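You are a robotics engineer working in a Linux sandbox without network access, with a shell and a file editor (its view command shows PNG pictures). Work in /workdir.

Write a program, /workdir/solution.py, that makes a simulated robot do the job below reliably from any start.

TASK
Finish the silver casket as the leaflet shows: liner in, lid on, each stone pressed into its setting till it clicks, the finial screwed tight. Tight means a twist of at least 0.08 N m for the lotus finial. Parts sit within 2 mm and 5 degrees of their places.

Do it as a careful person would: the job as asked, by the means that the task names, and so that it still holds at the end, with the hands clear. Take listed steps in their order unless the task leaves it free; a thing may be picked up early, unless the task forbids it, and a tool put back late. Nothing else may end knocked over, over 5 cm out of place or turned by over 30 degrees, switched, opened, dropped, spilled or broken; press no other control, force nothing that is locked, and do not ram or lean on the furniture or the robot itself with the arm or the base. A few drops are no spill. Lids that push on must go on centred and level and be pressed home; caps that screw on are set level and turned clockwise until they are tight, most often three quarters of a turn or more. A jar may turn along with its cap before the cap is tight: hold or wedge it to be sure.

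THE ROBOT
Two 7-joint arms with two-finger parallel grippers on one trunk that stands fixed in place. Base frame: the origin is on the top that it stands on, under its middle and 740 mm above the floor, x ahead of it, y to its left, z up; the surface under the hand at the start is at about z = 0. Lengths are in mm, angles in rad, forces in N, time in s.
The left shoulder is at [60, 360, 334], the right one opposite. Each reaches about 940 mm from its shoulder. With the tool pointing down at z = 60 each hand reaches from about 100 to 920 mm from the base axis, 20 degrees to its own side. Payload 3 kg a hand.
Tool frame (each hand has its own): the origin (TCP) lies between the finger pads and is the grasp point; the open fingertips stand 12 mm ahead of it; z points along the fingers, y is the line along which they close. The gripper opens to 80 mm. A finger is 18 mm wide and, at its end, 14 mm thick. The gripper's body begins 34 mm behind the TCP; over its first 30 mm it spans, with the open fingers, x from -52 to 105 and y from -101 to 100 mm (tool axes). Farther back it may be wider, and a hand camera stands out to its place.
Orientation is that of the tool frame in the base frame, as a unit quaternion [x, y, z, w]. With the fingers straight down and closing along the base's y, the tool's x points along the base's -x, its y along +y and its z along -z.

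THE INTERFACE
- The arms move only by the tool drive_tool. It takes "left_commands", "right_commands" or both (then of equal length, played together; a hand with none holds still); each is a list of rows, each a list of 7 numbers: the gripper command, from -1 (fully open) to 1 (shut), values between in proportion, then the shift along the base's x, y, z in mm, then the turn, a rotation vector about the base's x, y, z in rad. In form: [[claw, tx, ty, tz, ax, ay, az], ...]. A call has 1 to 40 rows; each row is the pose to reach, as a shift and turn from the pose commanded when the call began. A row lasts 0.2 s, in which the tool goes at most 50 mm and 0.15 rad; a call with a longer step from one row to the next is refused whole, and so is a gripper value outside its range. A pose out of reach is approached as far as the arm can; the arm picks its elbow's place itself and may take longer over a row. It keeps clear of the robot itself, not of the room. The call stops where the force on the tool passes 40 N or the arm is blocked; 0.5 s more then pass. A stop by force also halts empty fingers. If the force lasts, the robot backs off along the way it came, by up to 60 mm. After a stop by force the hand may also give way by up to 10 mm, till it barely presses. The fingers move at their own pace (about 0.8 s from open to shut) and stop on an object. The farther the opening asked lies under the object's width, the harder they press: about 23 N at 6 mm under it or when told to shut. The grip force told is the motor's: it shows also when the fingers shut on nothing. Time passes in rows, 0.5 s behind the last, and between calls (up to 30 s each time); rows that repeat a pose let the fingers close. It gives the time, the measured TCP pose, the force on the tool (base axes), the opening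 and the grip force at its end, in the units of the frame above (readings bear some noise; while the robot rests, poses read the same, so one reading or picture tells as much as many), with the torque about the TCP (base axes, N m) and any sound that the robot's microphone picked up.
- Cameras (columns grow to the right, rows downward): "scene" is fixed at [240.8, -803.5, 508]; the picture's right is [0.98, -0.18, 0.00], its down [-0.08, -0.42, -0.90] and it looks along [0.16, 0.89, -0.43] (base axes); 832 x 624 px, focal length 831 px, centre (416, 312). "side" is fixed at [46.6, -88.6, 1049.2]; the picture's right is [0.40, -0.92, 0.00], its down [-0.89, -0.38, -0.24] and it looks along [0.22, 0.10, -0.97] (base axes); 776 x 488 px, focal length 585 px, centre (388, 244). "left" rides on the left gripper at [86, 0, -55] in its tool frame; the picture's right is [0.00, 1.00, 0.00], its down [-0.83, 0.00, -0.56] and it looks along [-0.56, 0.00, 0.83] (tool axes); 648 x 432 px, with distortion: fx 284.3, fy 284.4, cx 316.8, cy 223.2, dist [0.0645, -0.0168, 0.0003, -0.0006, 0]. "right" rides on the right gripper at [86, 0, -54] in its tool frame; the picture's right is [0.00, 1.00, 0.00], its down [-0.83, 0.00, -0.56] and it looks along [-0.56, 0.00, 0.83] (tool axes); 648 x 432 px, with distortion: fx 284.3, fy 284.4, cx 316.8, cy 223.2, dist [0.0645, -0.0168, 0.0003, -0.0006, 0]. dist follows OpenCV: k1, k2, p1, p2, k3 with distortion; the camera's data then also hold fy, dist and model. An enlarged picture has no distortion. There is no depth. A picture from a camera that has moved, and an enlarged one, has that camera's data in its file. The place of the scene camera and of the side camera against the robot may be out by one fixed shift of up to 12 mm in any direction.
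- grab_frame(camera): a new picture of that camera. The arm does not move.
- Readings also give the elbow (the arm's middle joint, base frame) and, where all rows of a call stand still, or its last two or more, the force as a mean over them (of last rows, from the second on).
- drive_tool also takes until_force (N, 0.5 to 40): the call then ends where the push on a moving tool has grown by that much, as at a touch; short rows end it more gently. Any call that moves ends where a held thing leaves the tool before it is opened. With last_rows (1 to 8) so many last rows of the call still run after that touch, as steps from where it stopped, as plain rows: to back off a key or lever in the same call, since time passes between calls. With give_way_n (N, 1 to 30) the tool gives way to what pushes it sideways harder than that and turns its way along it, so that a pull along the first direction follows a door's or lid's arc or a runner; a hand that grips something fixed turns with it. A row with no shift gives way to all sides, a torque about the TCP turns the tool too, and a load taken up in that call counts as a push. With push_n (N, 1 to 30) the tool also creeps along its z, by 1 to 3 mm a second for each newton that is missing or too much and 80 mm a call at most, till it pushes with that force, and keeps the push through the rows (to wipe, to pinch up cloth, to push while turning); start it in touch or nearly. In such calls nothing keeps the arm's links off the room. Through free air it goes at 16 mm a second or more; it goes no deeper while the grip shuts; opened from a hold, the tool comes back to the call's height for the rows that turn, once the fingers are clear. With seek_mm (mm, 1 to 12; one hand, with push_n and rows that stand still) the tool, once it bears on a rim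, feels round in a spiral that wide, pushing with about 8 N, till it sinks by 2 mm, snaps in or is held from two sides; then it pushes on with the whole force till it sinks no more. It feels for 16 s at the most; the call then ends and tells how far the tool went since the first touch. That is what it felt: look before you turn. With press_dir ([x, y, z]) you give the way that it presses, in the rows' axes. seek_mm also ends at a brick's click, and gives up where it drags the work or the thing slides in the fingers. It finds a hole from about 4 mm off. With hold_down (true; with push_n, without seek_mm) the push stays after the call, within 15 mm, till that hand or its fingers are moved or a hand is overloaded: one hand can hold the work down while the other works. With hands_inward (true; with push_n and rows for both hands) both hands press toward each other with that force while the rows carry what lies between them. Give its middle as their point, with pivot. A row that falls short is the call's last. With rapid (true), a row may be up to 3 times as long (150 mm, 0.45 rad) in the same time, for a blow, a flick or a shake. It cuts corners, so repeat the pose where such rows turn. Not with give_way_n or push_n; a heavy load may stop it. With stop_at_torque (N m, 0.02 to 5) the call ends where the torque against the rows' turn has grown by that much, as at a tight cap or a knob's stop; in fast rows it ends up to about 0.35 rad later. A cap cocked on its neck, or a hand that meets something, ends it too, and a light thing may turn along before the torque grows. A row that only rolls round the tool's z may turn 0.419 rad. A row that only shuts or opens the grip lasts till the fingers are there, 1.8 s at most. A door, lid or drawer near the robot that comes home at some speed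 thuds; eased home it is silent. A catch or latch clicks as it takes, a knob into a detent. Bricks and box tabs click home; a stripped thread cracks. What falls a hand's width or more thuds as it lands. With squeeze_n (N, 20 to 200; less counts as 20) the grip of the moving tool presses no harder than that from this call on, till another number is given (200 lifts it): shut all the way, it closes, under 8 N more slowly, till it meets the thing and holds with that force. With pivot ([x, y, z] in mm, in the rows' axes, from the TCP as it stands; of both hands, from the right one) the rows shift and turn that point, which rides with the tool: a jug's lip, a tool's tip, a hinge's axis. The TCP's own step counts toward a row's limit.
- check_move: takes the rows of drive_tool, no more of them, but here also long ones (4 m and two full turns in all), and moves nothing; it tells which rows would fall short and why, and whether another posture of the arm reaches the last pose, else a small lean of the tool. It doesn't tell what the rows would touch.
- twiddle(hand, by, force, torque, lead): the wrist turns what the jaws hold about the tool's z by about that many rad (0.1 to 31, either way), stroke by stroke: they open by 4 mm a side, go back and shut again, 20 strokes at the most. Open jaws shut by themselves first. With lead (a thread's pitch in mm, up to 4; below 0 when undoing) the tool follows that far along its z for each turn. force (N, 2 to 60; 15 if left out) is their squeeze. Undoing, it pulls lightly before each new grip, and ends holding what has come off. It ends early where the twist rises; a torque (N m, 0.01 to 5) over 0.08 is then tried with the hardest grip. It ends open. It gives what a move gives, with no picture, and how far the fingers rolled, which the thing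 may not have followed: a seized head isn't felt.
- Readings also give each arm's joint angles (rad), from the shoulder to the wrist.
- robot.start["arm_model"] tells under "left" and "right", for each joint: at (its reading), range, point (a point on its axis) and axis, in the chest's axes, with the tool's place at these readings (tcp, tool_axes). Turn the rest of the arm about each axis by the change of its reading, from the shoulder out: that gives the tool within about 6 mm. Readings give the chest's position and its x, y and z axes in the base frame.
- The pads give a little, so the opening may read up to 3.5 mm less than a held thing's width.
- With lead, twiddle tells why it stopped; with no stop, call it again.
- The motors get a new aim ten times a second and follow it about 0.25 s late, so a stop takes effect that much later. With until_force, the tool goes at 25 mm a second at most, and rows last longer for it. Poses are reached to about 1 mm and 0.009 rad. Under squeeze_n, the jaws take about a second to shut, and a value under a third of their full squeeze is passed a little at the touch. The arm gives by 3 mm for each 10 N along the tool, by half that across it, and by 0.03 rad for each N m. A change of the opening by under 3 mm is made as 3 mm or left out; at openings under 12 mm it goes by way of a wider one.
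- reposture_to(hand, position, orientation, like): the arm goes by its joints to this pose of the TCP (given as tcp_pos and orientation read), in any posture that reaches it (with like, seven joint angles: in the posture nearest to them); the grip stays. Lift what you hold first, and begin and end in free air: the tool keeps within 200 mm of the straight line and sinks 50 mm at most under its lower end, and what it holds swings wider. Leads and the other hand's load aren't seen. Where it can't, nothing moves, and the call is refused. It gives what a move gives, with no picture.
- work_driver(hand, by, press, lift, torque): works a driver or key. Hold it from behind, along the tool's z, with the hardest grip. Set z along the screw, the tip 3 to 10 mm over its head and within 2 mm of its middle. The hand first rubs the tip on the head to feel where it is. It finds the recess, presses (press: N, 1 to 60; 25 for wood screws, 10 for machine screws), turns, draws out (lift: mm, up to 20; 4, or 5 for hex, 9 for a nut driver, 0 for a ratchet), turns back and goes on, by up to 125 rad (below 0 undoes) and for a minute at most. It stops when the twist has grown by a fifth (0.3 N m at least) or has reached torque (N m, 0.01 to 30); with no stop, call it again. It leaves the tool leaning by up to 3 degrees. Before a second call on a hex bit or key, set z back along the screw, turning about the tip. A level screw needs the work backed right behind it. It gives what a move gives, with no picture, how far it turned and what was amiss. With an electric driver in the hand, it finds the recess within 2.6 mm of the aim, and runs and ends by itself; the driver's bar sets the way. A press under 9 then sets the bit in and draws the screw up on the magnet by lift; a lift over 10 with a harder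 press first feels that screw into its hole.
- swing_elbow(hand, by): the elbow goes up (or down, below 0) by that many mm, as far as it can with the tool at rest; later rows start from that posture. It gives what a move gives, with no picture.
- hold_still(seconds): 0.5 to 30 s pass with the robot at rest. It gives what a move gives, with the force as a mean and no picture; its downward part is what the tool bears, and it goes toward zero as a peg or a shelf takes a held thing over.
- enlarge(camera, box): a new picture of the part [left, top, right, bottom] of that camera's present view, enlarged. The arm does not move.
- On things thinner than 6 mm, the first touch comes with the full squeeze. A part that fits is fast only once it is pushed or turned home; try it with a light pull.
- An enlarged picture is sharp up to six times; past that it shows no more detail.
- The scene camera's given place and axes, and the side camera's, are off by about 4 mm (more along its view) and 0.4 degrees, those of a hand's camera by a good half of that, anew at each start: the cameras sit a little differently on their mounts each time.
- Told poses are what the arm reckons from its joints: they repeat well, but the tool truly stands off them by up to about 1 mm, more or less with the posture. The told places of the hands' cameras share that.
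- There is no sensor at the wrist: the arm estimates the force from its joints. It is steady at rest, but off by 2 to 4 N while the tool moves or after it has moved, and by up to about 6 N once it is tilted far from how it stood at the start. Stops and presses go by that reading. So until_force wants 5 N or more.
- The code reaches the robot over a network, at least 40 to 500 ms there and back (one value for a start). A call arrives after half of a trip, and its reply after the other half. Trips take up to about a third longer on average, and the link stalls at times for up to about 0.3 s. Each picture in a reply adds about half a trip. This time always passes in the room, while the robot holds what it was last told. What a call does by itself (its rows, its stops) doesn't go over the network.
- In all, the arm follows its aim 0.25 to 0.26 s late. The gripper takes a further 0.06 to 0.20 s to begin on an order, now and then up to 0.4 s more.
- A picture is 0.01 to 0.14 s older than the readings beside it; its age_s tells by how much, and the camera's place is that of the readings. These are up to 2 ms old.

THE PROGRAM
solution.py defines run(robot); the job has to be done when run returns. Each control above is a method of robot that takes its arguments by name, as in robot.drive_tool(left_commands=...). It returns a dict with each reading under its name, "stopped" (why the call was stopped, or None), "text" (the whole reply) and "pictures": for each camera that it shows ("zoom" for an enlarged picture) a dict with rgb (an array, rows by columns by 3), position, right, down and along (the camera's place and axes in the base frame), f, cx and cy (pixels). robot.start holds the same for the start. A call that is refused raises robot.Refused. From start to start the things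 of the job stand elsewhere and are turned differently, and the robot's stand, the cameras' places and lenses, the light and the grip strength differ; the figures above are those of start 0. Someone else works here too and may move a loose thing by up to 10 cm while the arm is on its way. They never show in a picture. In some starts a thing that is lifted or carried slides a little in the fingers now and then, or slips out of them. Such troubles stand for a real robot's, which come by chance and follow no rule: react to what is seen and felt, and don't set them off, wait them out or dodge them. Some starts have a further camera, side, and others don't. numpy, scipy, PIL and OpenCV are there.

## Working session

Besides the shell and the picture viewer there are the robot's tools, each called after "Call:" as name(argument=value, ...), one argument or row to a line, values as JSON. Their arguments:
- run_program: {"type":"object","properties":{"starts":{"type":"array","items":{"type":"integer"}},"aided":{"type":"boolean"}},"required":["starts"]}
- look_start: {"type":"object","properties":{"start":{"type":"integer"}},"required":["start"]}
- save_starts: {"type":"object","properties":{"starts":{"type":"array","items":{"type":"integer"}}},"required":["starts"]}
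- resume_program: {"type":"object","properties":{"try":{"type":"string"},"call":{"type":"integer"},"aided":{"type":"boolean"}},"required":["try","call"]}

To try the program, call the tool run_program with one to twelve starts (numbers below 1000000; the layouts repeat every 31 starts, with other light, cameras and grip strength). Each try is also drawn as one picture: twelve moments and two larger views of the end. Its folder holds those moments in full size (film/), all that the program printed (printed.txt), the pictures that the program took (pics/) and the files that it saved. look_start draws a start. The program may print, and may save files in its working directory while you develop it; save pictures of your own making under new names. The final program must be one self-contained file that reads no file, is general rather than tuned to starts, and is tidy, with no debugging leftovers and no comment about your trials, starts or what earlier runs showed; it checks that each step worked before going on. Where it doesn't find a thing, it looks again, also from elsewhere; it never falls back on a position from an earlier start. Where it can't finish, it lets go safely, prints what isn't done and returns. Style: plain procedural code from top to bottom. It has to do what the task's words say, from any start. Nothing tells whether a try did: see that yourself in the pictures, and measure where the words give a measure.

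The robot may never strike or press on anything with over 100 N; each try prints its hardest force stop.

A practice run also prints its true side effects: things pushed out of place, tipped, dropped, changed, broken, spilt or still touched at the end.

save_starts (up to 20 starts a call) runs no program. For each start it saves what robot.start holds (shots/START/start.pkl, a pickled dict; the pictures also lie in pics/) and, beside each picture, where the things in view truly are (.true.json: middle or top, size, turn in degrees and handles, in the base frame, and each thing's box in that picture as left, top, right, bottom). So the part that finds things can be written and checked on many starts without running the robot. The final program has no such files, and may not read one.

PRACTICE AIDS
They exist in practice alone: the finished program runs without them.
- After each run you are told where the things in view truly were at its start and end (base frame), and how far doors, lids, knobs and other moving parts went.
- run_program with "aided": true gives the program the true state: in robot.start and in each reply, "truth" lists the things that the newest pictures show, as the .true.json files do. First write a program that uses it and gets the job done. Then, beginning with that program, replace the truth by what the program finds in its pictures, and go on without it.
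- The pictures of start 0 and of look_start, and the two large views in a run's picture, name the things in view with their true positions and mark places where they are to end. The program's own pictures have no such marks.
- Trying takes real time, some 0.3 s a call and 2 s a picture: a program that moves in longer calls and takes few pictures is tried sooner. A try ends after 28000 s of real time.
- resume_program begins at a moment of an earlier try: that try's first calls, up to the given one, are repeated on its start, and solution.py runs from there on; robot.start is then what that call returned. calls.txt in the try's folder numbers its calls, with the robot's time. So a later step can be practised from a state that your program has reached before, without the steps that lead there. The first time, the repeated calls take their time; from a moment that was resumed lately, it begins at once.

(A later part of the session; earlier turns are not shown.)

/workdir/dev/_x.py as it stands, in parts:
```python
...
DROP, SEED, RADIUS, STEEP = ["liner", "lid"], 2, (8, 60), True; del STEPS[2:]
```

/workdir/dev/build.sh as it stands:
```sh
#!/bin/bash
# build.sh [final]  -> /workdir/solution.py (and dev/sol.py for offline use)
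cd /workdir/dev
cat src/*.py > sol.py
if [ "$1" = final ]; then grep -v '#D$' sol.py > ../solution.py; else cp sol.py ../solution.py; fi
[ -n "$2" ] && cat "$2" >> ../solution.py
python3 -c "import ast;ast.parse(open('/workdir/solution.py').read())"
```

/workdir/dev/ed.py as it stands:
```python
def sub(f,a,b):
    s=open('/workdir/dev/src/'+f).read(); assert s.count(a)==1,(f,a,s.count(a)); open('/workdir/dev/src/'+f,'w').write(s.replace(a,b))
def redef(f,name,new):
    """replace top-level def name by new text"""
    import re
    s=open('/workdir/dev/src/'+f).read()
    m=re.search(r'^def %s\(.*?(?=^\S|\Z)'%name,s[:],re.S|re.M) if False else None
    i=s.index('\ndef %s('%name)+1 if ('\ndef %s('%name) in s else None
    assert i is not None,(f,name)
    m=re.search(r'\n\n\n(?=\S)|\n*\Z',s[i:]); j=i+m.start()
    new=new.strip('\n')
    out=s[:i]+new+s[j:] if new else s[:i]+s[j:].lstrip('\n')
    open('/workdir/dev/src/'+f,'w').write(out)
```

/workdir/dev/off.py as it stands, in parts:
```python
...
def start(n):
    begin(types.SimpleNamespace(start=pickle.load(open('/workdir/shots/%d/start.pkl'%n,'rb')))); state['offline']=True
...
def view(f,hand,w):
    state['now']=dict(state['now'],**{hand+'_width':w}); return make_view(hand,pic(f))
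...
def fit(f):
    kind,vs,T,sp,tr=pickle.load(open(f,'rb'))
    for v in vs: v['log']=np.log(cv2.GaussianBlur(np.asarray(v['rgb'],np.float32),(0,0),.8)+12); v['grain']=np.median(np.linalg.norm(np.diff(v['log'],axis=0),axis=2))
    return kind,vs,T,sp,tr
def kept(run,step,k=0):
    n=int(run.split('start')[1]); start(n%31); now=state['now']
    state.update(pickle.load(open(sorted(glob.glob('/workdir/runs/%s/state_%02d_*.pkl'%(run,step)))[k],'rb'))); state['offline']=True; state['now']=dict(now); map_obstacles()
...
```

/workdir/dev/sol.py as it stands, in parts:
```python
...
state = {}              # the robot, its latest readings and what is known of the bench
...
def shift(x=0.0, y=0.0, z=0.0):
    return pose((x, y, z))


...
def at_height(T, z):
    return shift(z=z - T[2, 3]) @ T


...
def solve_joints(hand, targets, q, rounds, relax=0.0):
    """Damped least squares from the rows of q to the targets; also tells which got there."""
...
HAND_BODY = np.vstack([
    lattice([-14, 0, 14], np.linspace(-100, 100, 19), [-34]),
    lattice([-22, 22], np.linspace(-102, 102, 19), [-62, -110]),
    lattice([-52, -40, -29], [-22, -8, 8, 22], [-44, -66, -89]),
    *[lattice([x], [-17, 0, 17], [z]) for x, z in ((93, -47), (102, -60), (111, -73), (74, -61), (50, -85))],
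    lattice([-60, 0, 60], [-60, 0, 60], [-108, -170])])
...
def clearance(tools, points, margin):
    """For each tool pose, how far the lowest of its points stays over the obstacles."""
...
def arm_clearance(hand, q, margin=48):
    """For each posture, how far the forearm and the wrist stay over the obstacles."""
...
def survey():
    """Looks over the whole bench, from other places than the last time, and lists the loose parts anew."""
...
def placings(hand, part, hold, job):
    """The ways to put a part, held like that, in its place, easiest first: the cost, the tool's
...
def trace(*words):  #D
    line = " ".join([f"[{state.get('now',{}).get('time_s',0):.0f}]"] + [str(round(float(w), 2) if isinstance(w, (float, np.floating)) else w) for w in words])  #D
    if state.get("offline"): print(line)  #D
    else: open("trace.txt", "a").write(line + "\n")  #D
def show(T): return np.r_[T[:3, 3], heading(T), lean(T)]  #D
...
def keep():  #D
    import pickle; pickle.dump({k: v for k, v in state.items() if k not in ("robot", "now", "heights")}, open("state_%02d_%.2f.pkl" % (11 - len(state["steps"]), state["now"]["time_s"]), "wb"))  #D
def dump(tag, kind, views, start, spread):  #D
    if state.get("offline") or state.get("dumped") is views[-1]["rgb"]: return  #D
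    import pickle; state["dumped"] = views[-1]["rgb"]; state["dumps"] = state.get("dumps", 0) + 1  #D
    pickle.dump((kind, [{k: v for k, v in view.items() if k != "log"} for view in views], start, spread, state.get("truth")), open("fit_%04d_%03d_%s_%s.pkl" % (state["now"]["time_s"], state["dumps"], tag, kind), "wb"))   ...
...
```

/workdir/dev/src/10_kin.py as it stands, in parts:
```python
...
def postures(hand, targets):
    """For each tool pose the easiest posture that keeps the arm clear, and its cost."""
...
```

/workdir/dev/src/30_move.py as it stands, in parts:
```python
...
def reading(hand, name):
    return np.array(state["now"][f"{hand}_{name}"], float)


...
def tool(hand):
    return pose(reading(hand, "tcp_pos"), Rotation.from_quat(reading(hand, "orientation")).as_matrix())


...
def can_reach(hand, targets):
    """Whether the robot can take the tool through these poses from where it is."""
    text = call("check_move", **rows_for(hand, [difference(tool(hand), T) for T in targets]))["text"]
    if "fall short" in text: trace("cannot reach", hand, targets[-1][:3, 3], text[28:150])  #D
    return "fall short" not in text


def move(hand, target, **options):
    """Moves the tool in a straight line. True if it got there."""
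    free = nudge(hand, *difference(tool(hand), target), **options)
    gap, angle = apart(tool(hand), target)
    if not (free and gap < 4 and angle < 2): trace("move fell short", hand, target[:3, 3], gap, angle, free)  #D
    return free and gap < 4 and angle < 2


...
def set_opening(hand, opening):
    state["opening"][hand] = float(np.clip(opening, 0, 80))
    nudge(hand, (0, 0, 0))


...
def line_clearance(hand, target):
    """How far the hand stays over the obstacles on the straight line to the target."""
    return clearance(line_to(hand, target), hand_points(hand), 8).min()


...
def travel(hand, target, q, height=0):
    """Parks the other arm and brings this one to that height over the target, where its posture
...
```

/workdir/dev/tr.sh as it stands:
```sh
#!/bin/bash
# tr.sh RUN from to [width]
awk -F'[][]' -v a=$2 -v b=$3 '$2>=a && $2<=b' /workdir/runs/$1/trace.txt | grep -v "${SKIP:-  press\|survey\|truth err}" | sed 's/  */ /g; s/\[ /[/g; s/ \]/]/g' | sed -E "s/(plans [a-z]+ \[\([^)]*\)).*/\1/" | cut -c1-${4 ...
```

Call:
run_program(
  starts=[2,4,14,17,21,3],
  aided=true,
)

```text
start 2: the program ran to its end; ended at 450 s after 290 calls; force stops 0; side effects: none; picture: runs/044_start2/film.png
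truly, at the start (base frame, mm): velvet liner middle [376.0, 171.0, 14.0], turned 105.0 degrees; casket lid middle [376.0, 370.0, 16.0], turned -76.0 degrees; oval turquoise middle [86.0, 75.0, 6.0], turned -163.0 degrees; oval turquoise middle [384.0, 31.0, 6.0], turned 135.0 degrees; square amethyst middle [338.0, -108.0, 13.0], turned -100.0 degrees; square amethyst middle [472.0, -191.0, 5.0], turned -96.0 degrees; round garnet middle [86.0, -189.0, 5.0], turned 106.0 degrees; round garnet middle [412.0, -27.0, 5.0], turned -154.0 degrees; round garnet middle [232.0, -145.0, 13.0], turned 75.0 degrees; round garnet middle [141.0, 77.0, 5.0], turned -82.0 degrees; lotus finial middle [265.0, 183.0, 11.0], turned -116.0 degrees; leaflet middle [575.0, 110.0, 133.0], turned -84.0 degrees; leaflet middle [564.0, -510.0, 133.0], turned -90.0 degrees; silver casket middle [263.0, 60.0, 32.0], turned -90.0 degrees; teal-stone link middle [353.0, -342.0, 25.0], turned -90.0 degrees
truly, at the end (base frame, mm): velvet liner middle [262.0, 59.0, 30.0], turned -90.0 degrees; casket lid middle [262.0, 59.0, 62.0], turned -90.0 degrees; oval turquoise middle [86.0, 75.0, 6.0], turned -163.0 degrees; oval turquoise middle [384.0, 31.0, 6.0], turned 135.0 degrees; square amethyst middle [338.0, -108.0, 13.0], turned -100.0 degrees; square amethyst middle [472.0, -191.0, 5.0], turned -96.0 degrees; round garnet middle [86.0, -189.0, 5.0], turned 106.0 degrees; round garnet middle [412.0, -27.0, 5.0], turned -154.0 degrees; round garnet middle [232.0, -145.0, 13.0], turned 75.0 degrees; round garnet middle [108.0, 80.0, 5.0], turned -60.0 degrees; lotus finial middle [265.0, 183.0, 11.0], turned -116.0 degrees; silver casket middle [262.0, 59.0, 32.0], turned -90.0 degrees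; sorting board middle [288.0, -134.0, 4.0], turned -90.0 degrees; leaflet middle [575.0, 110.0, 133.0], turned -84.0 degrees; teal-stone link middle [233.0, -342.0, 25.0], turned -90.0 degrees; teal-stone link middle [293.0, -342.0, 25.0], turned -90.0 degrees

start 4: the program ran to its end; ended at 631 s after 328 calls; force stops 0; side effects: none; picture: runs/044_start4/film.png
truly, at the start (base frame, mm): velvet liner middle [161.0, 211.0, 14.0], turned 25.0 degrees; casket lid middle [361.0, 348.0, 16.0], turned 116.0 degrees; oval turquoise middle [334.0, -130.0, 14.0], turned 129.0 degrees; oval turquoise middle [215.0, -94.0, 6.0], turned 83.0 degrees; square amethyst middle [408.0, 58.0, 5.0], turned 54.0 degrees; square amethyst middle [295.0, 199.0, 5.0], turned 18.0 degrees; round garnet middle [312.0, -243.0, 5.0], turned 152.0 degrees; round garnet middle [125.0, -152.0, 5.0], turned 48.0 degrees; round garnet middle [120.0, 77.0, 5.0], turned 167.0 degrees; round garnet middle [81.0, -109.0, 5.0], turned -138.0 degrees; lotus finial middle [153.0, 12.0, 10.0], turned 40.0 degrees; leaflet middle [587.0, 151.0, 133.0], turned -93.0 degrees; sorting board middle [377.0, -124.0, 4.0], turned -90.0 degrees; teal-stone link middle [353.0, -342.0, 25.0], turned -90.0 degrees; leaflet middle [564.0, -510.0, 133.0], turned -90.0 degrees; teal-stone link middle [293.0, -342.0, 25.0], turned -90.0 degrees
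truly, at the end (base frame, mm): velvet liner middle [265.0, 61.0, 30.0], turned -90.0 degrees; casket lid middle [264.0, 61.0, 62.0], turned -90.0 degrees; oval turquoise middle [334.0, -130.0, 14.0], turned 129.0 degrees; oval turquoise middle [214.0, -101.0, 6.0], turned 89.0 degrees; square amethyst middle [408.0, 58.0, 5.0], turned 54.0 degrees; square amethyst middle [295.0, 199.0, 5.0], turned 18.0 degrees; round garnet middle [312.0, -243.0, 5.0], turned 152.0 degrees; round garnet middle [125.0, -152.0, 5.0], turned 48.0 degrees; round garnet middle [120.0, 77.0, 5.0], turned 167.0 degrees; round garnet middle [81.0, -109.0, 5.0], turned -138.0 degrees; lotus finial middle [153.0, 12.0, 10.0], turned 40.0 degrees; silver casket middle [264.0, 61.0, 32.0], turned -90.0 degrees; sorting board middle [377.0, -125.0, 4.0], turned -90.0 degrees; leaflet middle [587.0, 151.0, 133.0], turned -93.0 degrees; teal-stone link middle [233.0, -342.0, 25.0], turned -90.0 degrees; teal-stone link middle [293.0, -342.0, 25.0], turned -90.0 degrees

start 14: the program ran to its end; ended at 591 s after 305 calls; force stops 0; side effects: none; picture: runs/044_start14/film.png
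truly, at the start (base frame, mm): velvet liner middle [363.0, 221.0, 14.0], turned 20.0 degrees; casket lid middle [347.0, 342.0, 16.0], turned -9.0 degrees; oval turquoise middle [142.0, 90.0, 6.0], turned 149.0 degrees; oval turquoise middle [354.0, 111.0, 6.0], turned 101.0 degrees; square amethyst middle [442.0, -109.0, 5.0], turned 154.0 degrees; square amethyst middle [141.0, -18.0, 5.0], turned 17.0 degrees; round garnet middle [64.0, -113.0, 5.0], turned -151.0 degrees; round garnet middle [120.0, -102.0, 5.0], turned 119.0 degrees; round garnet middle [174.0, -48.0, 5.0], turned -11.0 degrees; round garnet middle [294.0, -131.0, 13.0], turned 20.0 degrees; lotus finial middle [257.0, -35.0, 10.0], turned 90.0 degrees; leaflet middle [594.0, 78.0, 133.0], turned -92.0 degrees; teal-stone link middle [353.0, -342.0, 25.0], turned -90.0 degrees; sorting board middle [283.0, -125.0, 4.0], turned -90.0 degrees; teal-stone link middle [293.0, -342.0, 25.0], turned -90.0 degrees; link rest middle [290.0, -342.0, 7.0], turned -90.0 degrees
truly, at the end (base frame, mm): velvet liner middle [262.0, 59.0, 30.0], turned 90.0 degrees; casket lid middle [262.0, 59.0, 62.0], turned -90.0 degrees; oval turquoise middle [142.0, 90.0, 6.0], turned 149.0 degrees; oval turquoise middle [354.0, 111.0, 6.0], turned 101.0 degrees; square amethyst middle [442.0, -109.0, 5.0], turned 154.0 degrees; square amethyst middle [141.0, -18.0, 5.0], turned 17.0 degrees; round garnet middle [64.0, -113.0, 5.0], turned -151.0 degrees; round garnet middle [120.0, -102.0, 5.0], turned 119.0 degrees; round garnet middle [174.0, -48.0, 5.0], turned -11.0 degrees; round garnet middle [294.0, -131.0, 13.0], turned 20.0 degrees; lotus finial middle [257.0, -35.0, 10.0], turned 90.0 degrees; silver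 casket middle [262.0, 59.0, 32.0], turned -90.0 degrees; sorting board middle [283.0, -125.0, 4.0], turned -90.0 degrees; leaflet middle [594.0, 78.0, 133.0], turned -92.0 degrees; teal-stone link middle [293.0, -342.0, 25.0], turned -90.0 degrees; teal-stone link middle [233.0, -342.0, 25.0], turned -90.0 degrees

start 17: the program ran to its end; ended at 631 s after 339 calls; force stops 0; side effects: none; picture: runs/044_start17/film.png
truly, at the start (base frame, mm): velvet liner middle [391.0, 204.0, 14.0], turned 43.0 degrees; casket lid middle [198.0, 275.0, 16.0], turned -37.0 degrees; oval turquoise middle [363.0, 37.0, 6.0], turned 179.0 degrees; oval turquoise middle [134.0, 15.0, 6.0], turned -74.0 degrees; square amethyst middle [404.0, -69.0, 5.0], turned -150.0 degrees; square amethyst middle [140.0, -78.0, 5.0], turned 59.0 degrees; round garnet middle [266.0, -141.0, 13.0], turned -104.0 degrees; round garnet middle [411.0, 21.0, 5.0], turned -168.0 degrees; round garnet middle [488.0, -138.0, 5.0], turned 85.0 degrees; round garnet middle [245.0, -245.0, 5.0], turned -147.0 degrees; lotus finial middle [387.0, -219.0, 11.0], turned 158.0 degrees; leaflet middle [607.0, 113.0, 133.0], turned -86.0 degrees; teal-stone link middle [353.0, -342.0, 25.0], turned -90.0 degrees; leaflet middle [564.0, -510.0, 133.0], turned -90.0 degrees; teal-stone link middle [293.0, -342.0, 25.0], turned -90.0 degrees; link rest middle [290.0, -342.0, 7.0], turned -90.0 degrees
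truly, at the end (base frame, mm): velvet liner middle [264.0, 60.0, 30.0], turned 89.0 degrees; casket lid middle [263.0, 60.0, 62.0], turned 89.0 degrees; oval turquoise middle [363.0, 37.0, 6.0], turned 179.0 degrees; oval turquoise middle [134.0, 15.0, 6.0], turned -74.0 degrees; square amethyst middle [404.0, -69.0, 5.0], turned -150.0 degrees; square amethyst middle [140.0, -78.0, 5.0], turned 59.0 degrees; round garnet middle [267.0, -143.0, 13.0], turned -104.0 degrees; round garnet middle [411.0, 21.0, 5.0], turned -168.0 degrees; round garnet middle [488.0, -138.0, 5.0], turned 85.0 degrees; round garnet middle [245.0, -245.0, 5.0], turned -147.0 degrees; lotus finial middle [387.0, -219.0, 11.0], turned 158.0 degrees; silver casket middle [263.0, 60.0, 32.0], turned -90.0 degrees; sorting board middle [284.0, -127.0, 4.0], turned -90.0 degrees; leaflet middle [621.0, 111.0, 133.0], turned -83.0 degrees; teal-stone link middle [293.0, -342.0, 25.0], turned -90.0 degrees; teal-stone link middle [233.0, -342.0, 25.0], turned -90.0 degrees

start 21: the program ran to its end; ended at 611 s after 312 calls; force stops 0; side effects: none; picture: runs/044_start21/film.png
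truly, at the start (base frame, mm): velvet liner middle [379.0, 175.0, 14.0], turned 174.0 degrees; casket lid middle [386.0, 377.0, 16.0], turned -22.0 degrees; oval turquoise middle [383.0, -224.0, 6.0], turned -108.0 degrees; oval turquoise middle [35.0, -107.0, 6.0], turned -131.0 degrees; square amethyst middle [123.0, 101.0, 5.0], turned -18.0 degrees; square amethyst middle [427.0, -211.0, 5.0], turned 148.0 degrees; round garnet middle [374.0, 70.0, 5.0], turned 33.0 degrees; round garnet middle [377.0, -118.0, 13.0], turned 68.0 degrees; round garnet middle [292.0, -263.0, 5.0], turned -131.0 degrees; round garnet middle [173.0, -2.0, 5.0], turned -140.0 degrees; lotus finial middle [173.0, -250.0, 11.0], turned -130.0 degrees; leaflet middle [578.0, 19.0, 133.0], turned -95.0 degrees; leaflet middle [564.0, -510.0, 133.0], turned -90.0 degrees; teal-stone link middle [353.0, -342.0, 25.0], turned -90.0 degrees; teal-stone link middle [293.0, -342.0, 25.0], turned -90.0 degrees; link rest middle [290.0, -342.0, 7.0], turned -90.0 degrees
truly, at the end (base frame, mm): velvet liner middle [262.0, 59.0, 30.0], turned 91.0 degrees; casket lid middle [262.0, 59.0, 62.0], turned 90.0 degrees; oval turquoise middle [383.0, -224.0, 6.0], turned -108.0 degrees; oval turquoise middle [35.0, -107.0, 6.0], turned -131.0 degrees; square amethyst middle [123.0, 101.0, 5.0], turned -18.0 degrees; square amethyst middle [427.0, -211.0, 5.0], turned 148.0 degrees; round garnet middle [402.0, 75.0, 5.0], turned -75.0 degrees; round garnet middle [377.0, -118.0, 13.0], turned 68.0 degrees; round garnet middle [292.0, -263.0, 5.0], turned -131.0 degrees; round garnet middle [173.0, -2.0, 5.0], turned -140.0 degrees; lotus finial middle [173.0, -250.0, 11.0], turned -130.0 degrees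; silver casket middle [262.0, 59.0, 32.0], turned -90.0 degrees; sorting board middle [300.0, -116.0, 4.0], turned -90.0 degrees; leaflet middle [578.0, 19.0, 133.0], turned -95.0 degrees; teal-stone link middle [293.0, -342.0, 25.0], turned -90.0 degrees; teal-stone link middle [233.0, -342.0, 25.0], turned -90.0 degrees

start 3: the program ran to its end; ended at 505 s after 345 calls; force stops 0; side effects: none; picture: runs/044_start3/film.png
truly, at the start (base frame, mm): velvet liner middle [270.0, 268.0, 14.0], turned -26.0 degrees; casket lid middle [311.0, 413.0, 16.0], turned 83.0 degrees; oval turquoise middle [250.0, -210.0, 6.0], turned -156.0 degrees; oval turquoise middle [309.0, 73.0, 6.0], turned -86.0 degrees; square amethyst middle [352.0, 89.0, 5.0], turned 28.0 degrees; square amethyst middle [60.0, 117.0, 5.0], turned -94.0 degrees; round garnet middle [384.0, 22.0, 5.0], turned 119.0 degrees; round garnet middle [214.0, -202.0, 5.0], turned 44.0 degrees; round garnet middle [80.0, 220.0, 5.0], turned 176.0 degrees; round garnet middle [14.0, -153.0, 5.0], turned -42.0 degrees; lotus finial middle [359.0, -98.0, 11.0], turned 168.0 degrees; leaflet middle [547.0, 113.0, 133.0], turned -81.0 degrees; leaflet middle [514.0, -460.0, 133.0], turned -90.0 degrees; teal-stone link middle [303.0, -292.0, 25.0], turned -90.0 degrees; sorting board middle [233.0, -75.0, 4.0], turned -90.0 degrees
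truly, at the end (base frame, mm): velvet liner middle [212.0, 111.0, 30.0], turned 90.0 degrees; casket lid middle [213.0, 111.0, 62.0], turned -90.0 degrees; oval turquoise middle [250.0, -210.0, 6.0], turned -156.0 degrees; oval turquoise middle [309.0, 73.0, 6.0], turned -86.0 degrees; square amethyst middle [352.0, 89.0, 5.0], turned 28.0 degrees; square amethyst middle [60.0, 117.0, 5.0], turned -94.0 degrees; round garnet middle [384.0, 22.0, 5.0], turned 119.0 degrees; round garnet middle [214.0, -202.0, 5.0], turned 44.0 degrees; round garnet middle [80.0, 220.0, 5.0], turned 176.0 degrees; round garnet middle [14.0, -153.0, 5.0], turned -42.0 degrees; lotus finial middle [359.0, -98.0, 11.0], turned 168.0 degrees; silver casket middle [213.0, 111.0, 32.0], turned -90.0 degrees; sorting board middle [232.0, -78.0, 4.0], turned -89.0 degrees; leaflet middle [547.0, 113.0, 133.0], turned -81.0 degrees; teal-stone link middle [243.0, -292.0, 25.0], turned -90.0 degrees; teal-stone link middle [183.0, -292.0, 25.0], turned -90.0 degrees
```

```bash
cd /workdir; for d in runs/044_start*; do echo $(basename $d) $(grep -h "fell to" $d/trace.txt | sed 's/array//g; s/  */ /g' | cut -c14-66 | tr '\n' ' '); done; SKIP="truth err\|  press\|survey\|swivel" dev/tr.sh 044_start17 200 640 140 | awk '/dropping/{p=1} p' | head -60
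```

```text
044_start14 [('velvet liner', [201.0, 61.0, 38.0], 90.0, 65)] [( [('casket lid', [255.0, 169.0, 40.0], -90.0, 30)] [(
044_start17 [('velvet liner', [325.0, 50.0, 38.0], -90.0, 64)] [ [('casket lid', [247.0, -20.0, 51.0], 90.0, 48)] [((
044_start2 [('velvet liner', [180.0, 66.0, 24.0], -89.0, 17)] [ [('casket lid', [173.0, 47.0, 22.0], -90.0, 11)] [((
044_start21 [('velvet liner', [326.0, 67.0, 38.0], -90.0, 64)] [ [('casket lid', [348.0, 92.0, 25.0], -90.0, 16)] [((
044_start3 [('velvet liner', [224.0, 228.0, 24.0], 90.0, 11)] [ [('casket lid', [213.0, 30.0, 51.0], 90.0, 48)] [(([
044_start4 [('velvet liner', [271.0, -20.0, 50.0], 97.0, 46)] [ [('casket lid', [243.0, -46.0, 41.0], -90.0, 31)] [(
[488] dropping lid [254.86 -8.5 123.53 -87.53 0.34] -9.24 -67.46
[531] fell to [('casket lid', [247.0, -20.0, 51.0], 90.0, 48)] [(array([248.76, -8.84, 42.61, -89.99, 44.64]), array([248.78, -20.08, 54.]))
[531] plan lid [248.78 -20.08 54.] ('l', 2.8, True, 270, 45, 0, 36)
[572] shape lid [248.39 -6.73 45.94 -81.48 0.36] [0.18, 0.2, 0.2]
[572] shape lid [248.14 -8.85 39.54 -89.75 47.54] [0.79]
[572] plan lid [248.06 -20.65 50.34] ('l', 3.2, True, 270, 48, 0, 36)
[594] gripped lid width 15.1 off [0.3 -0.17 0.31]
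[607] shape casket [263.96 59.77 0.85 90.08 0.42] [0.99]
[607] shape lid [264.46 58.82 110.76 -92.59 0.] [0.43, 0.82]
[607] in hand lid moved (tool axes) [0.69 -0.06 5.92] [0.37 0.22 -2.39] 0.82 True
[615] box going down False [0.01 -0.24 3.98] [1. 0.9 -0.1]
[620] box down lid [-0.49 -0.14 -0.22] [0.2 -0.1 -3.2]
[628] shape lid [263.96 59. 46.1 89.22 0.4] [0.76]
```

```bash
cd /workdir; SKIP="truth err\|  press\|survey" dev/tr.sh 044_start17 0 470 150 | head -60 | tail -48
```

```text
[1] swivel left drive_tool [631.7 140.6 429.7] [0.25 0.16 0.13 1.61 -0.02 1.37 0.38]
[1] swivel right drive_tool [504. -236.7 335.7] [0.14 -0.26 0.12 2.35 0.04 1.06 0.24]
[13] calibrated [0.93, 0.93] [81. -1. -50.63] [86. -0.4 -54.7] [-0.18 0. 0.18]
[20] calibrated [1.0, 1.0] [88.97 -0.31 -57.87] [84.9 -0.1 -54.2] [-0.16 0.01 0.34]
[99] shape casket [263.66 59.91 0.47 89.97 0.46] [0.94]
[99] plan liner [392. 204. 14.] ('r', 1.0, True, 132, 0, 0, 26)
[107] no clear swing right [392. 204. 150.] 360
[121] shape liner [391.6 202.64 -0.48 42.64 0.36] [0.97]
[121] plan liner [391.68 202.61 13.52] ('r', 0.4, True, 133, 0, 0, 26)
[135] gripped liner width 5.9 off [-0.13 0. 0.08]
[148] dropping liner [306.69 53.36 127.52 -90.8 0.48] 42.9 -6.81
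[170] no clear swing right [170. -760. 430.] 360
[201] fell to [('velvet liner', [325.0, 50.0, 38.0], -90.0, 64)] [(array([313.55, 49.89, 31.12, 89.11, 64.54]), array([326.2 , 49.88, 37.14]))]
[201] plan liner [326.2 49.88 37.14] ('l', 6.7, False, 179, -10, 55, 26)
[243] shape liner [315.99 48.08 16.72 90.16 0.79] [0.33, 0.32, 0.33]
[243] shape liner [312.58 48.27 31.69 90.1 63.43] [0.9]
[243] plan liner [325.1 48.32 37.95] ('l', 6.4, True, 360, 63, 0, 26)
[257] shape liner [317.38 49.86 16.06 89.91 0.17] [0.34, 0.29, 0.34]
[257] shape liner [312.72 50.05 31.86 89.86 63.57] [0.95]
[257] plan liner [325.26 50.01 38.09] ('l', 10.5, False, 180, -9, 55, 26)
[271] shape liner [315.82 48.17 16.02 90.05 1.82] [0.32, 0.3, 0.31]
[271] shape liner [312.78 48.27 31.91 89.99 63.46] [0.91]
[271] plan liner [325.31 48.28 38.16] ('l', 6.6, False, 180, -8, 55, 26)
[295] gripped liner width 5.9 off [0.2 -0.08 0.05]
[299] ways down [(-1.1, 422, 225), (-1.0, 405, 165), (-0.9, 364, 207), (-0.8, 419, 116)] 4
[315] put down [419.63 221.89 0. 150.43 0.] tilt 55
[315] plan liner [419.63 221.89 14.] ('r', 1.0, True, 60, 0, 0, 26)
[322] no clear swing right [419.63 221.89 150.] 360
[336] shape liner [419.69 220.85 0.05 150.5 0.13] [0.99]
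[336] plan liner [419.66 220.83 14.05] ('r', 0.4, True, 60, 0, 0, 26)
[358] gripped liner width 5.9 off [0.05 -0.02 -0.05]
[372] shape casket [264.66 58.81 0.07 90.05 0.36] [0.94]
[372] shape liner [264.8 59.67 106.09 -89.83 0.56] [0.83]
[372] in hand liner moved (tool axes) [-0.44 0.11 0.35] [-0.13 0.19 -0.01] 0.83 True
[389] box going down False [-0.04 0.43 3.13] [-1.4 -0.2 1.6]
[394] box down liner [0.06 0.23 -0.37] [-0.7 -2.3 1.3]
[396] plan lid [198. 276. 16.] ('r', 6.2, False, 345, 48, 48, 36)
[411] shape lid [199.55 275.4 -0.06 142.55 0.79] [0.88]
[411] plan lid [199.33 275.38 15.94] ('r', 6.2, False, 345, 48, 48, 36)
[430] gripped lid width 15.1 off [0.62 0.16 0.39]
[433] ways down [(-2.7, 334, 230), (-2.7, 400, 188), (-2.1, 306, 280), (-1.9, 266, 243)] 4
[452] put down [332.48 229.71 0. 157.47 0.] tilt 48
[452] plan lid [332.48 229.71 16.] ('r', 0.0, True, 60, 0, 0, 36)
[463] shape lid [331.97 229.03 -0.47 157.64 0.41] [0.89]
[463] plan lid [332.02 228.93 15.53] ('r', 0.0, True, 60, 0, 0, 36)
```

View /workdir/runs/044_start17/film.png

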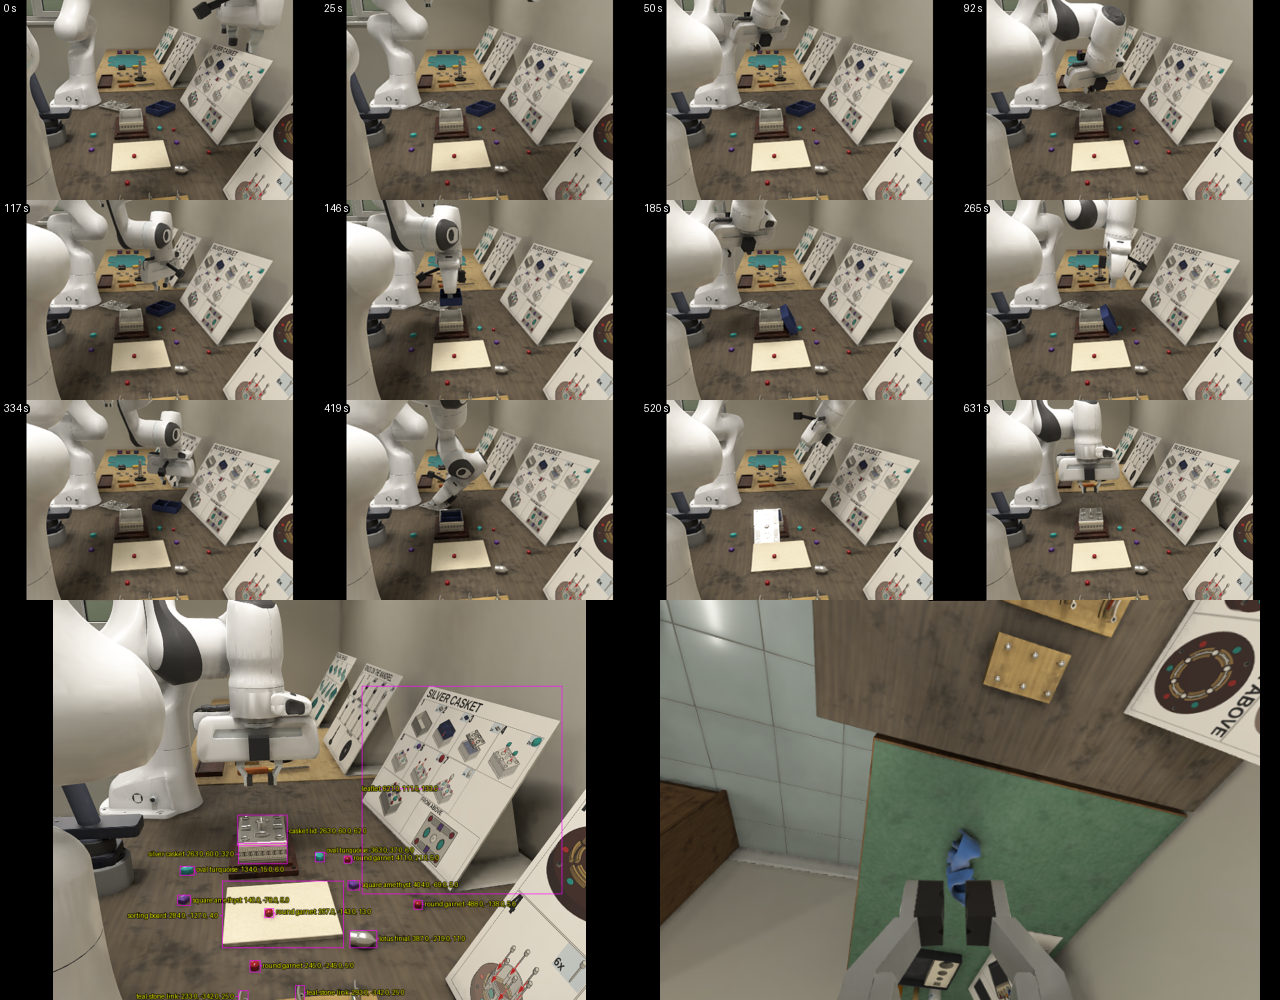

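```bash
cd /workdir/dev; cat > _b.py <<'E'
from off import *
kept('044_start17',0,0)
fs=sorted(glob.glob('/workdir/runs/044_start17/fit_02[4-7]*'))
for f in fs:
    kind,vs,T,sp,tr=fit(f); L=[t for t in tr if 'leaflet' in t['name'] and abs(t['centre'][1]-110)<30]
    print(os.path.basename(f),[(t['centre'],t['yaw']) for t in L])
    for v in vs:
        q,e=postures(v['hand'],[v['tool']]); print('   ',v['hand'],v['tool'][:3,3].round(),'hand',clearance([v['tool']],HAND_BODY,8).round(),'arm',arm_clearance(v['hand'],q).round(),arm_clearance(v['hand'],q,8).round(),e.round(1))
E
python3 _b.py; sed -n '/^def solve_joints/,/^def shoulder_gap/p' src/10_kin.py | head -30; grep -n "def " src/10_kin.py
```

```text
def solve_joints(hand, targets, q, rounds, relax=0.0):
    """Damped least squares from the rows of q to the targets; also tells which got there."""
    low, high = np.array(state["arms"][hand]["range"]).T
    for k in range(rounds):
        tcp, R, points, axes = forward(hand, q)
        spin = 0.5 * np.cross(R, targets[:, :3, :3], axis=1).sum(2)
        error = np.c_[(targets[:, :3, 3] - tcp) / 300, spin]
        J = np.concatenate([np.cross(axes, tcp[:, None] - points) / 300, axes], 2)
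        drift = np.clip(-relax * (k < rounds - 5) * strain(hand, q)[1], -0.1, 0.1)
        wanted = error - (drift[:, None] @ J)[:, 0]
        normal = J.transpose(0, 2, 1) @ J + 3e-4 * np.eye(6)
        step = drift + (J @ np.linalg.solve(normal, wanted[..., None]))[..., 0]
        step /= np.maximum(1, np.abs(step).max(1, keepdims=True) / 0.4)
        q = np.clip(q + step, low + 0.07, high - 0.07)
    facing = (R * targets[:, :3, :3]).sum((1, 2)) > 2
    return q, facing & (np.linalg.norm(error, axis=1) < 0.004)


def shoulder_gap(hand, q):
3:def forward(hand, q):
21:def strain(hand, q):
29:def solve_joints(hand, targets, q, rounds, relax=0.0):
47:def shoulder_gap(hand, q):
53:def trespass(hand, q):
65:def postures(hand, targets):Traceback (most recent call last):
  File "/workdir/dev/_b.py", line 2, in <module>
    kept('044_start17',0,0)
    ~~~~^^^^^^^^^^^^^^^^^^^
  File "/workdir/dev/off.py", line 45, in kept
    state.update(pickle.load(open(sorted(glob.glob('/workdir/runs/%s/state_%02d_*.pkl'%(run,step)))[k],'rb'))); state['offline']=True; state['now']=dict(now); map_obstacles()
                                  ~~~~~~~~~~~~~~~~~~~~~~~~~~~~~~~~~~~~~~~~~~~~~~~~~~~~~~~~~~~~~~~~~^^^
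IndexError: list index out of range
```

```bash
cd /workdir/dev; ls ../runs/044_start17/*.pkl | xargs -n1 basename | tr '\n' ' '; sed -i "s/kept('044_start17',0,0)/kept('044_start17',9,0)/" _b.py; python3 _b.py
```

```text
fit_0099_001_shape_casket.pkl fit_0121_002_shape_liner.pkl fit_0242_003_shape_liner.pkl fit_0257_004_shape_liner.pkl fit_0270_005_shape_liner.pkl fit_0336_006_shape_liner.pkl fit_0372_007_shape_casket.pkl fit_0372_008_shape_liner.pkl fit_0411_009_shape_lid.pkl fit_0463_010_shape_lid.pkl fit_0572_011_shape_lid.pkl fit_0606_012_shape_casket.pkl fit_0606_013_shape_lid.pkl fit_0627_014_shape_lid.pkl state_09_201.20.pkl state_09_99.40.pkl state_10_396.30.pkl state_10_531.30.pkl survey_1.pkl survey_2.pkl survey_3.pkl fit_0242_003_shape_liner.pkl [([607.0, 113.0, 133.0], -86.0)]
    left [309.  50. 174.] hand [126.] arm [233.] [233.] [0.3]
    left [339.  49. 174.] hand [127.] arm [233.] [242.] [0.2]
fit_0257_004_shape_liner.pkl [([621.0, 111.0, 133.0], -83.0)]
    left [422.  48. 176.] hand [24.] arm [-23.] [48.] [inf]
    left [332.  49. 175.] hand [113.] arm [134.] [205.] [0.1]
fit_0270_005_shape_liner.pkl [([621.0, 111.0, 133.0], -83.0)]
    left [308.  49. 175.] hand [129.] arm [234.] [234.] [0.3]
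    left [338.  49. 175.] hand [129.] arm [234.] [242.] [0.2]
```

```bash
cd /workdir/dev; cat > _a.py <<'E'
from ed import *
redef('30_move.py','way_is_clear','''
def way_is_clear(hand, target):
    """Whether the hand can take a short, straight step to the target without it or its arm coming near a thing."""
    joints = reading(hand, "joint angles")[None]
    before, after = arm_clearance(hand, np.vstack([joints, solve_joints(hand, target[None], joints, 8)[0]]))
    return after >= min(before, 0) and line_clearance(hand, target) > 4 and can_reach(hand, [target])
''')
E
python3 _a.py; grep -n "way_is_clear" src/*.py | cut -c1-120; cat > x8.py <<'E'


_bring = bring
def bring(hand, part, hold, job):
    seed = int(abs(state["robot"].start["left_tcp_pos"][0] * 10 + state["robot"].start["right_tcp_pos"][1] * 7))
    step = 11 - len(state["steps"])
    rng = np.random.default_rng(seed + SEED * 100 + step)
    if step not in DROP: return _bring(hand, part, hold, job)
    DROP.remove(step)
    ways = placings(hand, part, hold, job)
    travel(hand, *ways[0][1:])
    a, r = rng.uniform(0, 6.28), rng.uniform(0, 30)
    T = shift(r * np.cos(a), r * np.sin(a)) @ at_height(tool(hand), max(tool(hand)[2, 3], rng.uniform(90, 150)))
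    move(hand, T, rest=2)
    trace("dropping", part["kind"], show(tool(hand) @ hold), r * np.cos(a), r * np.sin(a))
    state["held"] = None
    set_opening(hand, 50)
    survey()
    near = [t for t in state.get("truth") or [] if part["kind"] in t["name"].split()[-1]]
    trace("fell to", part["kind"], [(t["centre"], t["tilt"]) for t in near])
    keep()
    raise Moved()
class Moved(Exception): pass
_attempt = attempt
def attempt(part, job):
    try: return _attempt(part, job)
    except Moved: return False
_rb = read_bench
def read_bench(views, done):
    import pickle
    pickle.dump(([{k: v for k, v in view.items() if k != "log"} for view in views], done), open("survey_%d.pkl" % state["surveys"], "wb"))
    return _rb(views, done)
E
(cat x8.py; echo 'DROP, SEED = [3, 5, 7, 9, 10], 1') > _x.py; ./build.sh dev _x.py
```

```text
src/30_move.py:231:def way_is_clear(hand, target):
src/70_handle.py:38:        places.append(next((T for T in tools if way_is_clear(hand, T)), None))
```

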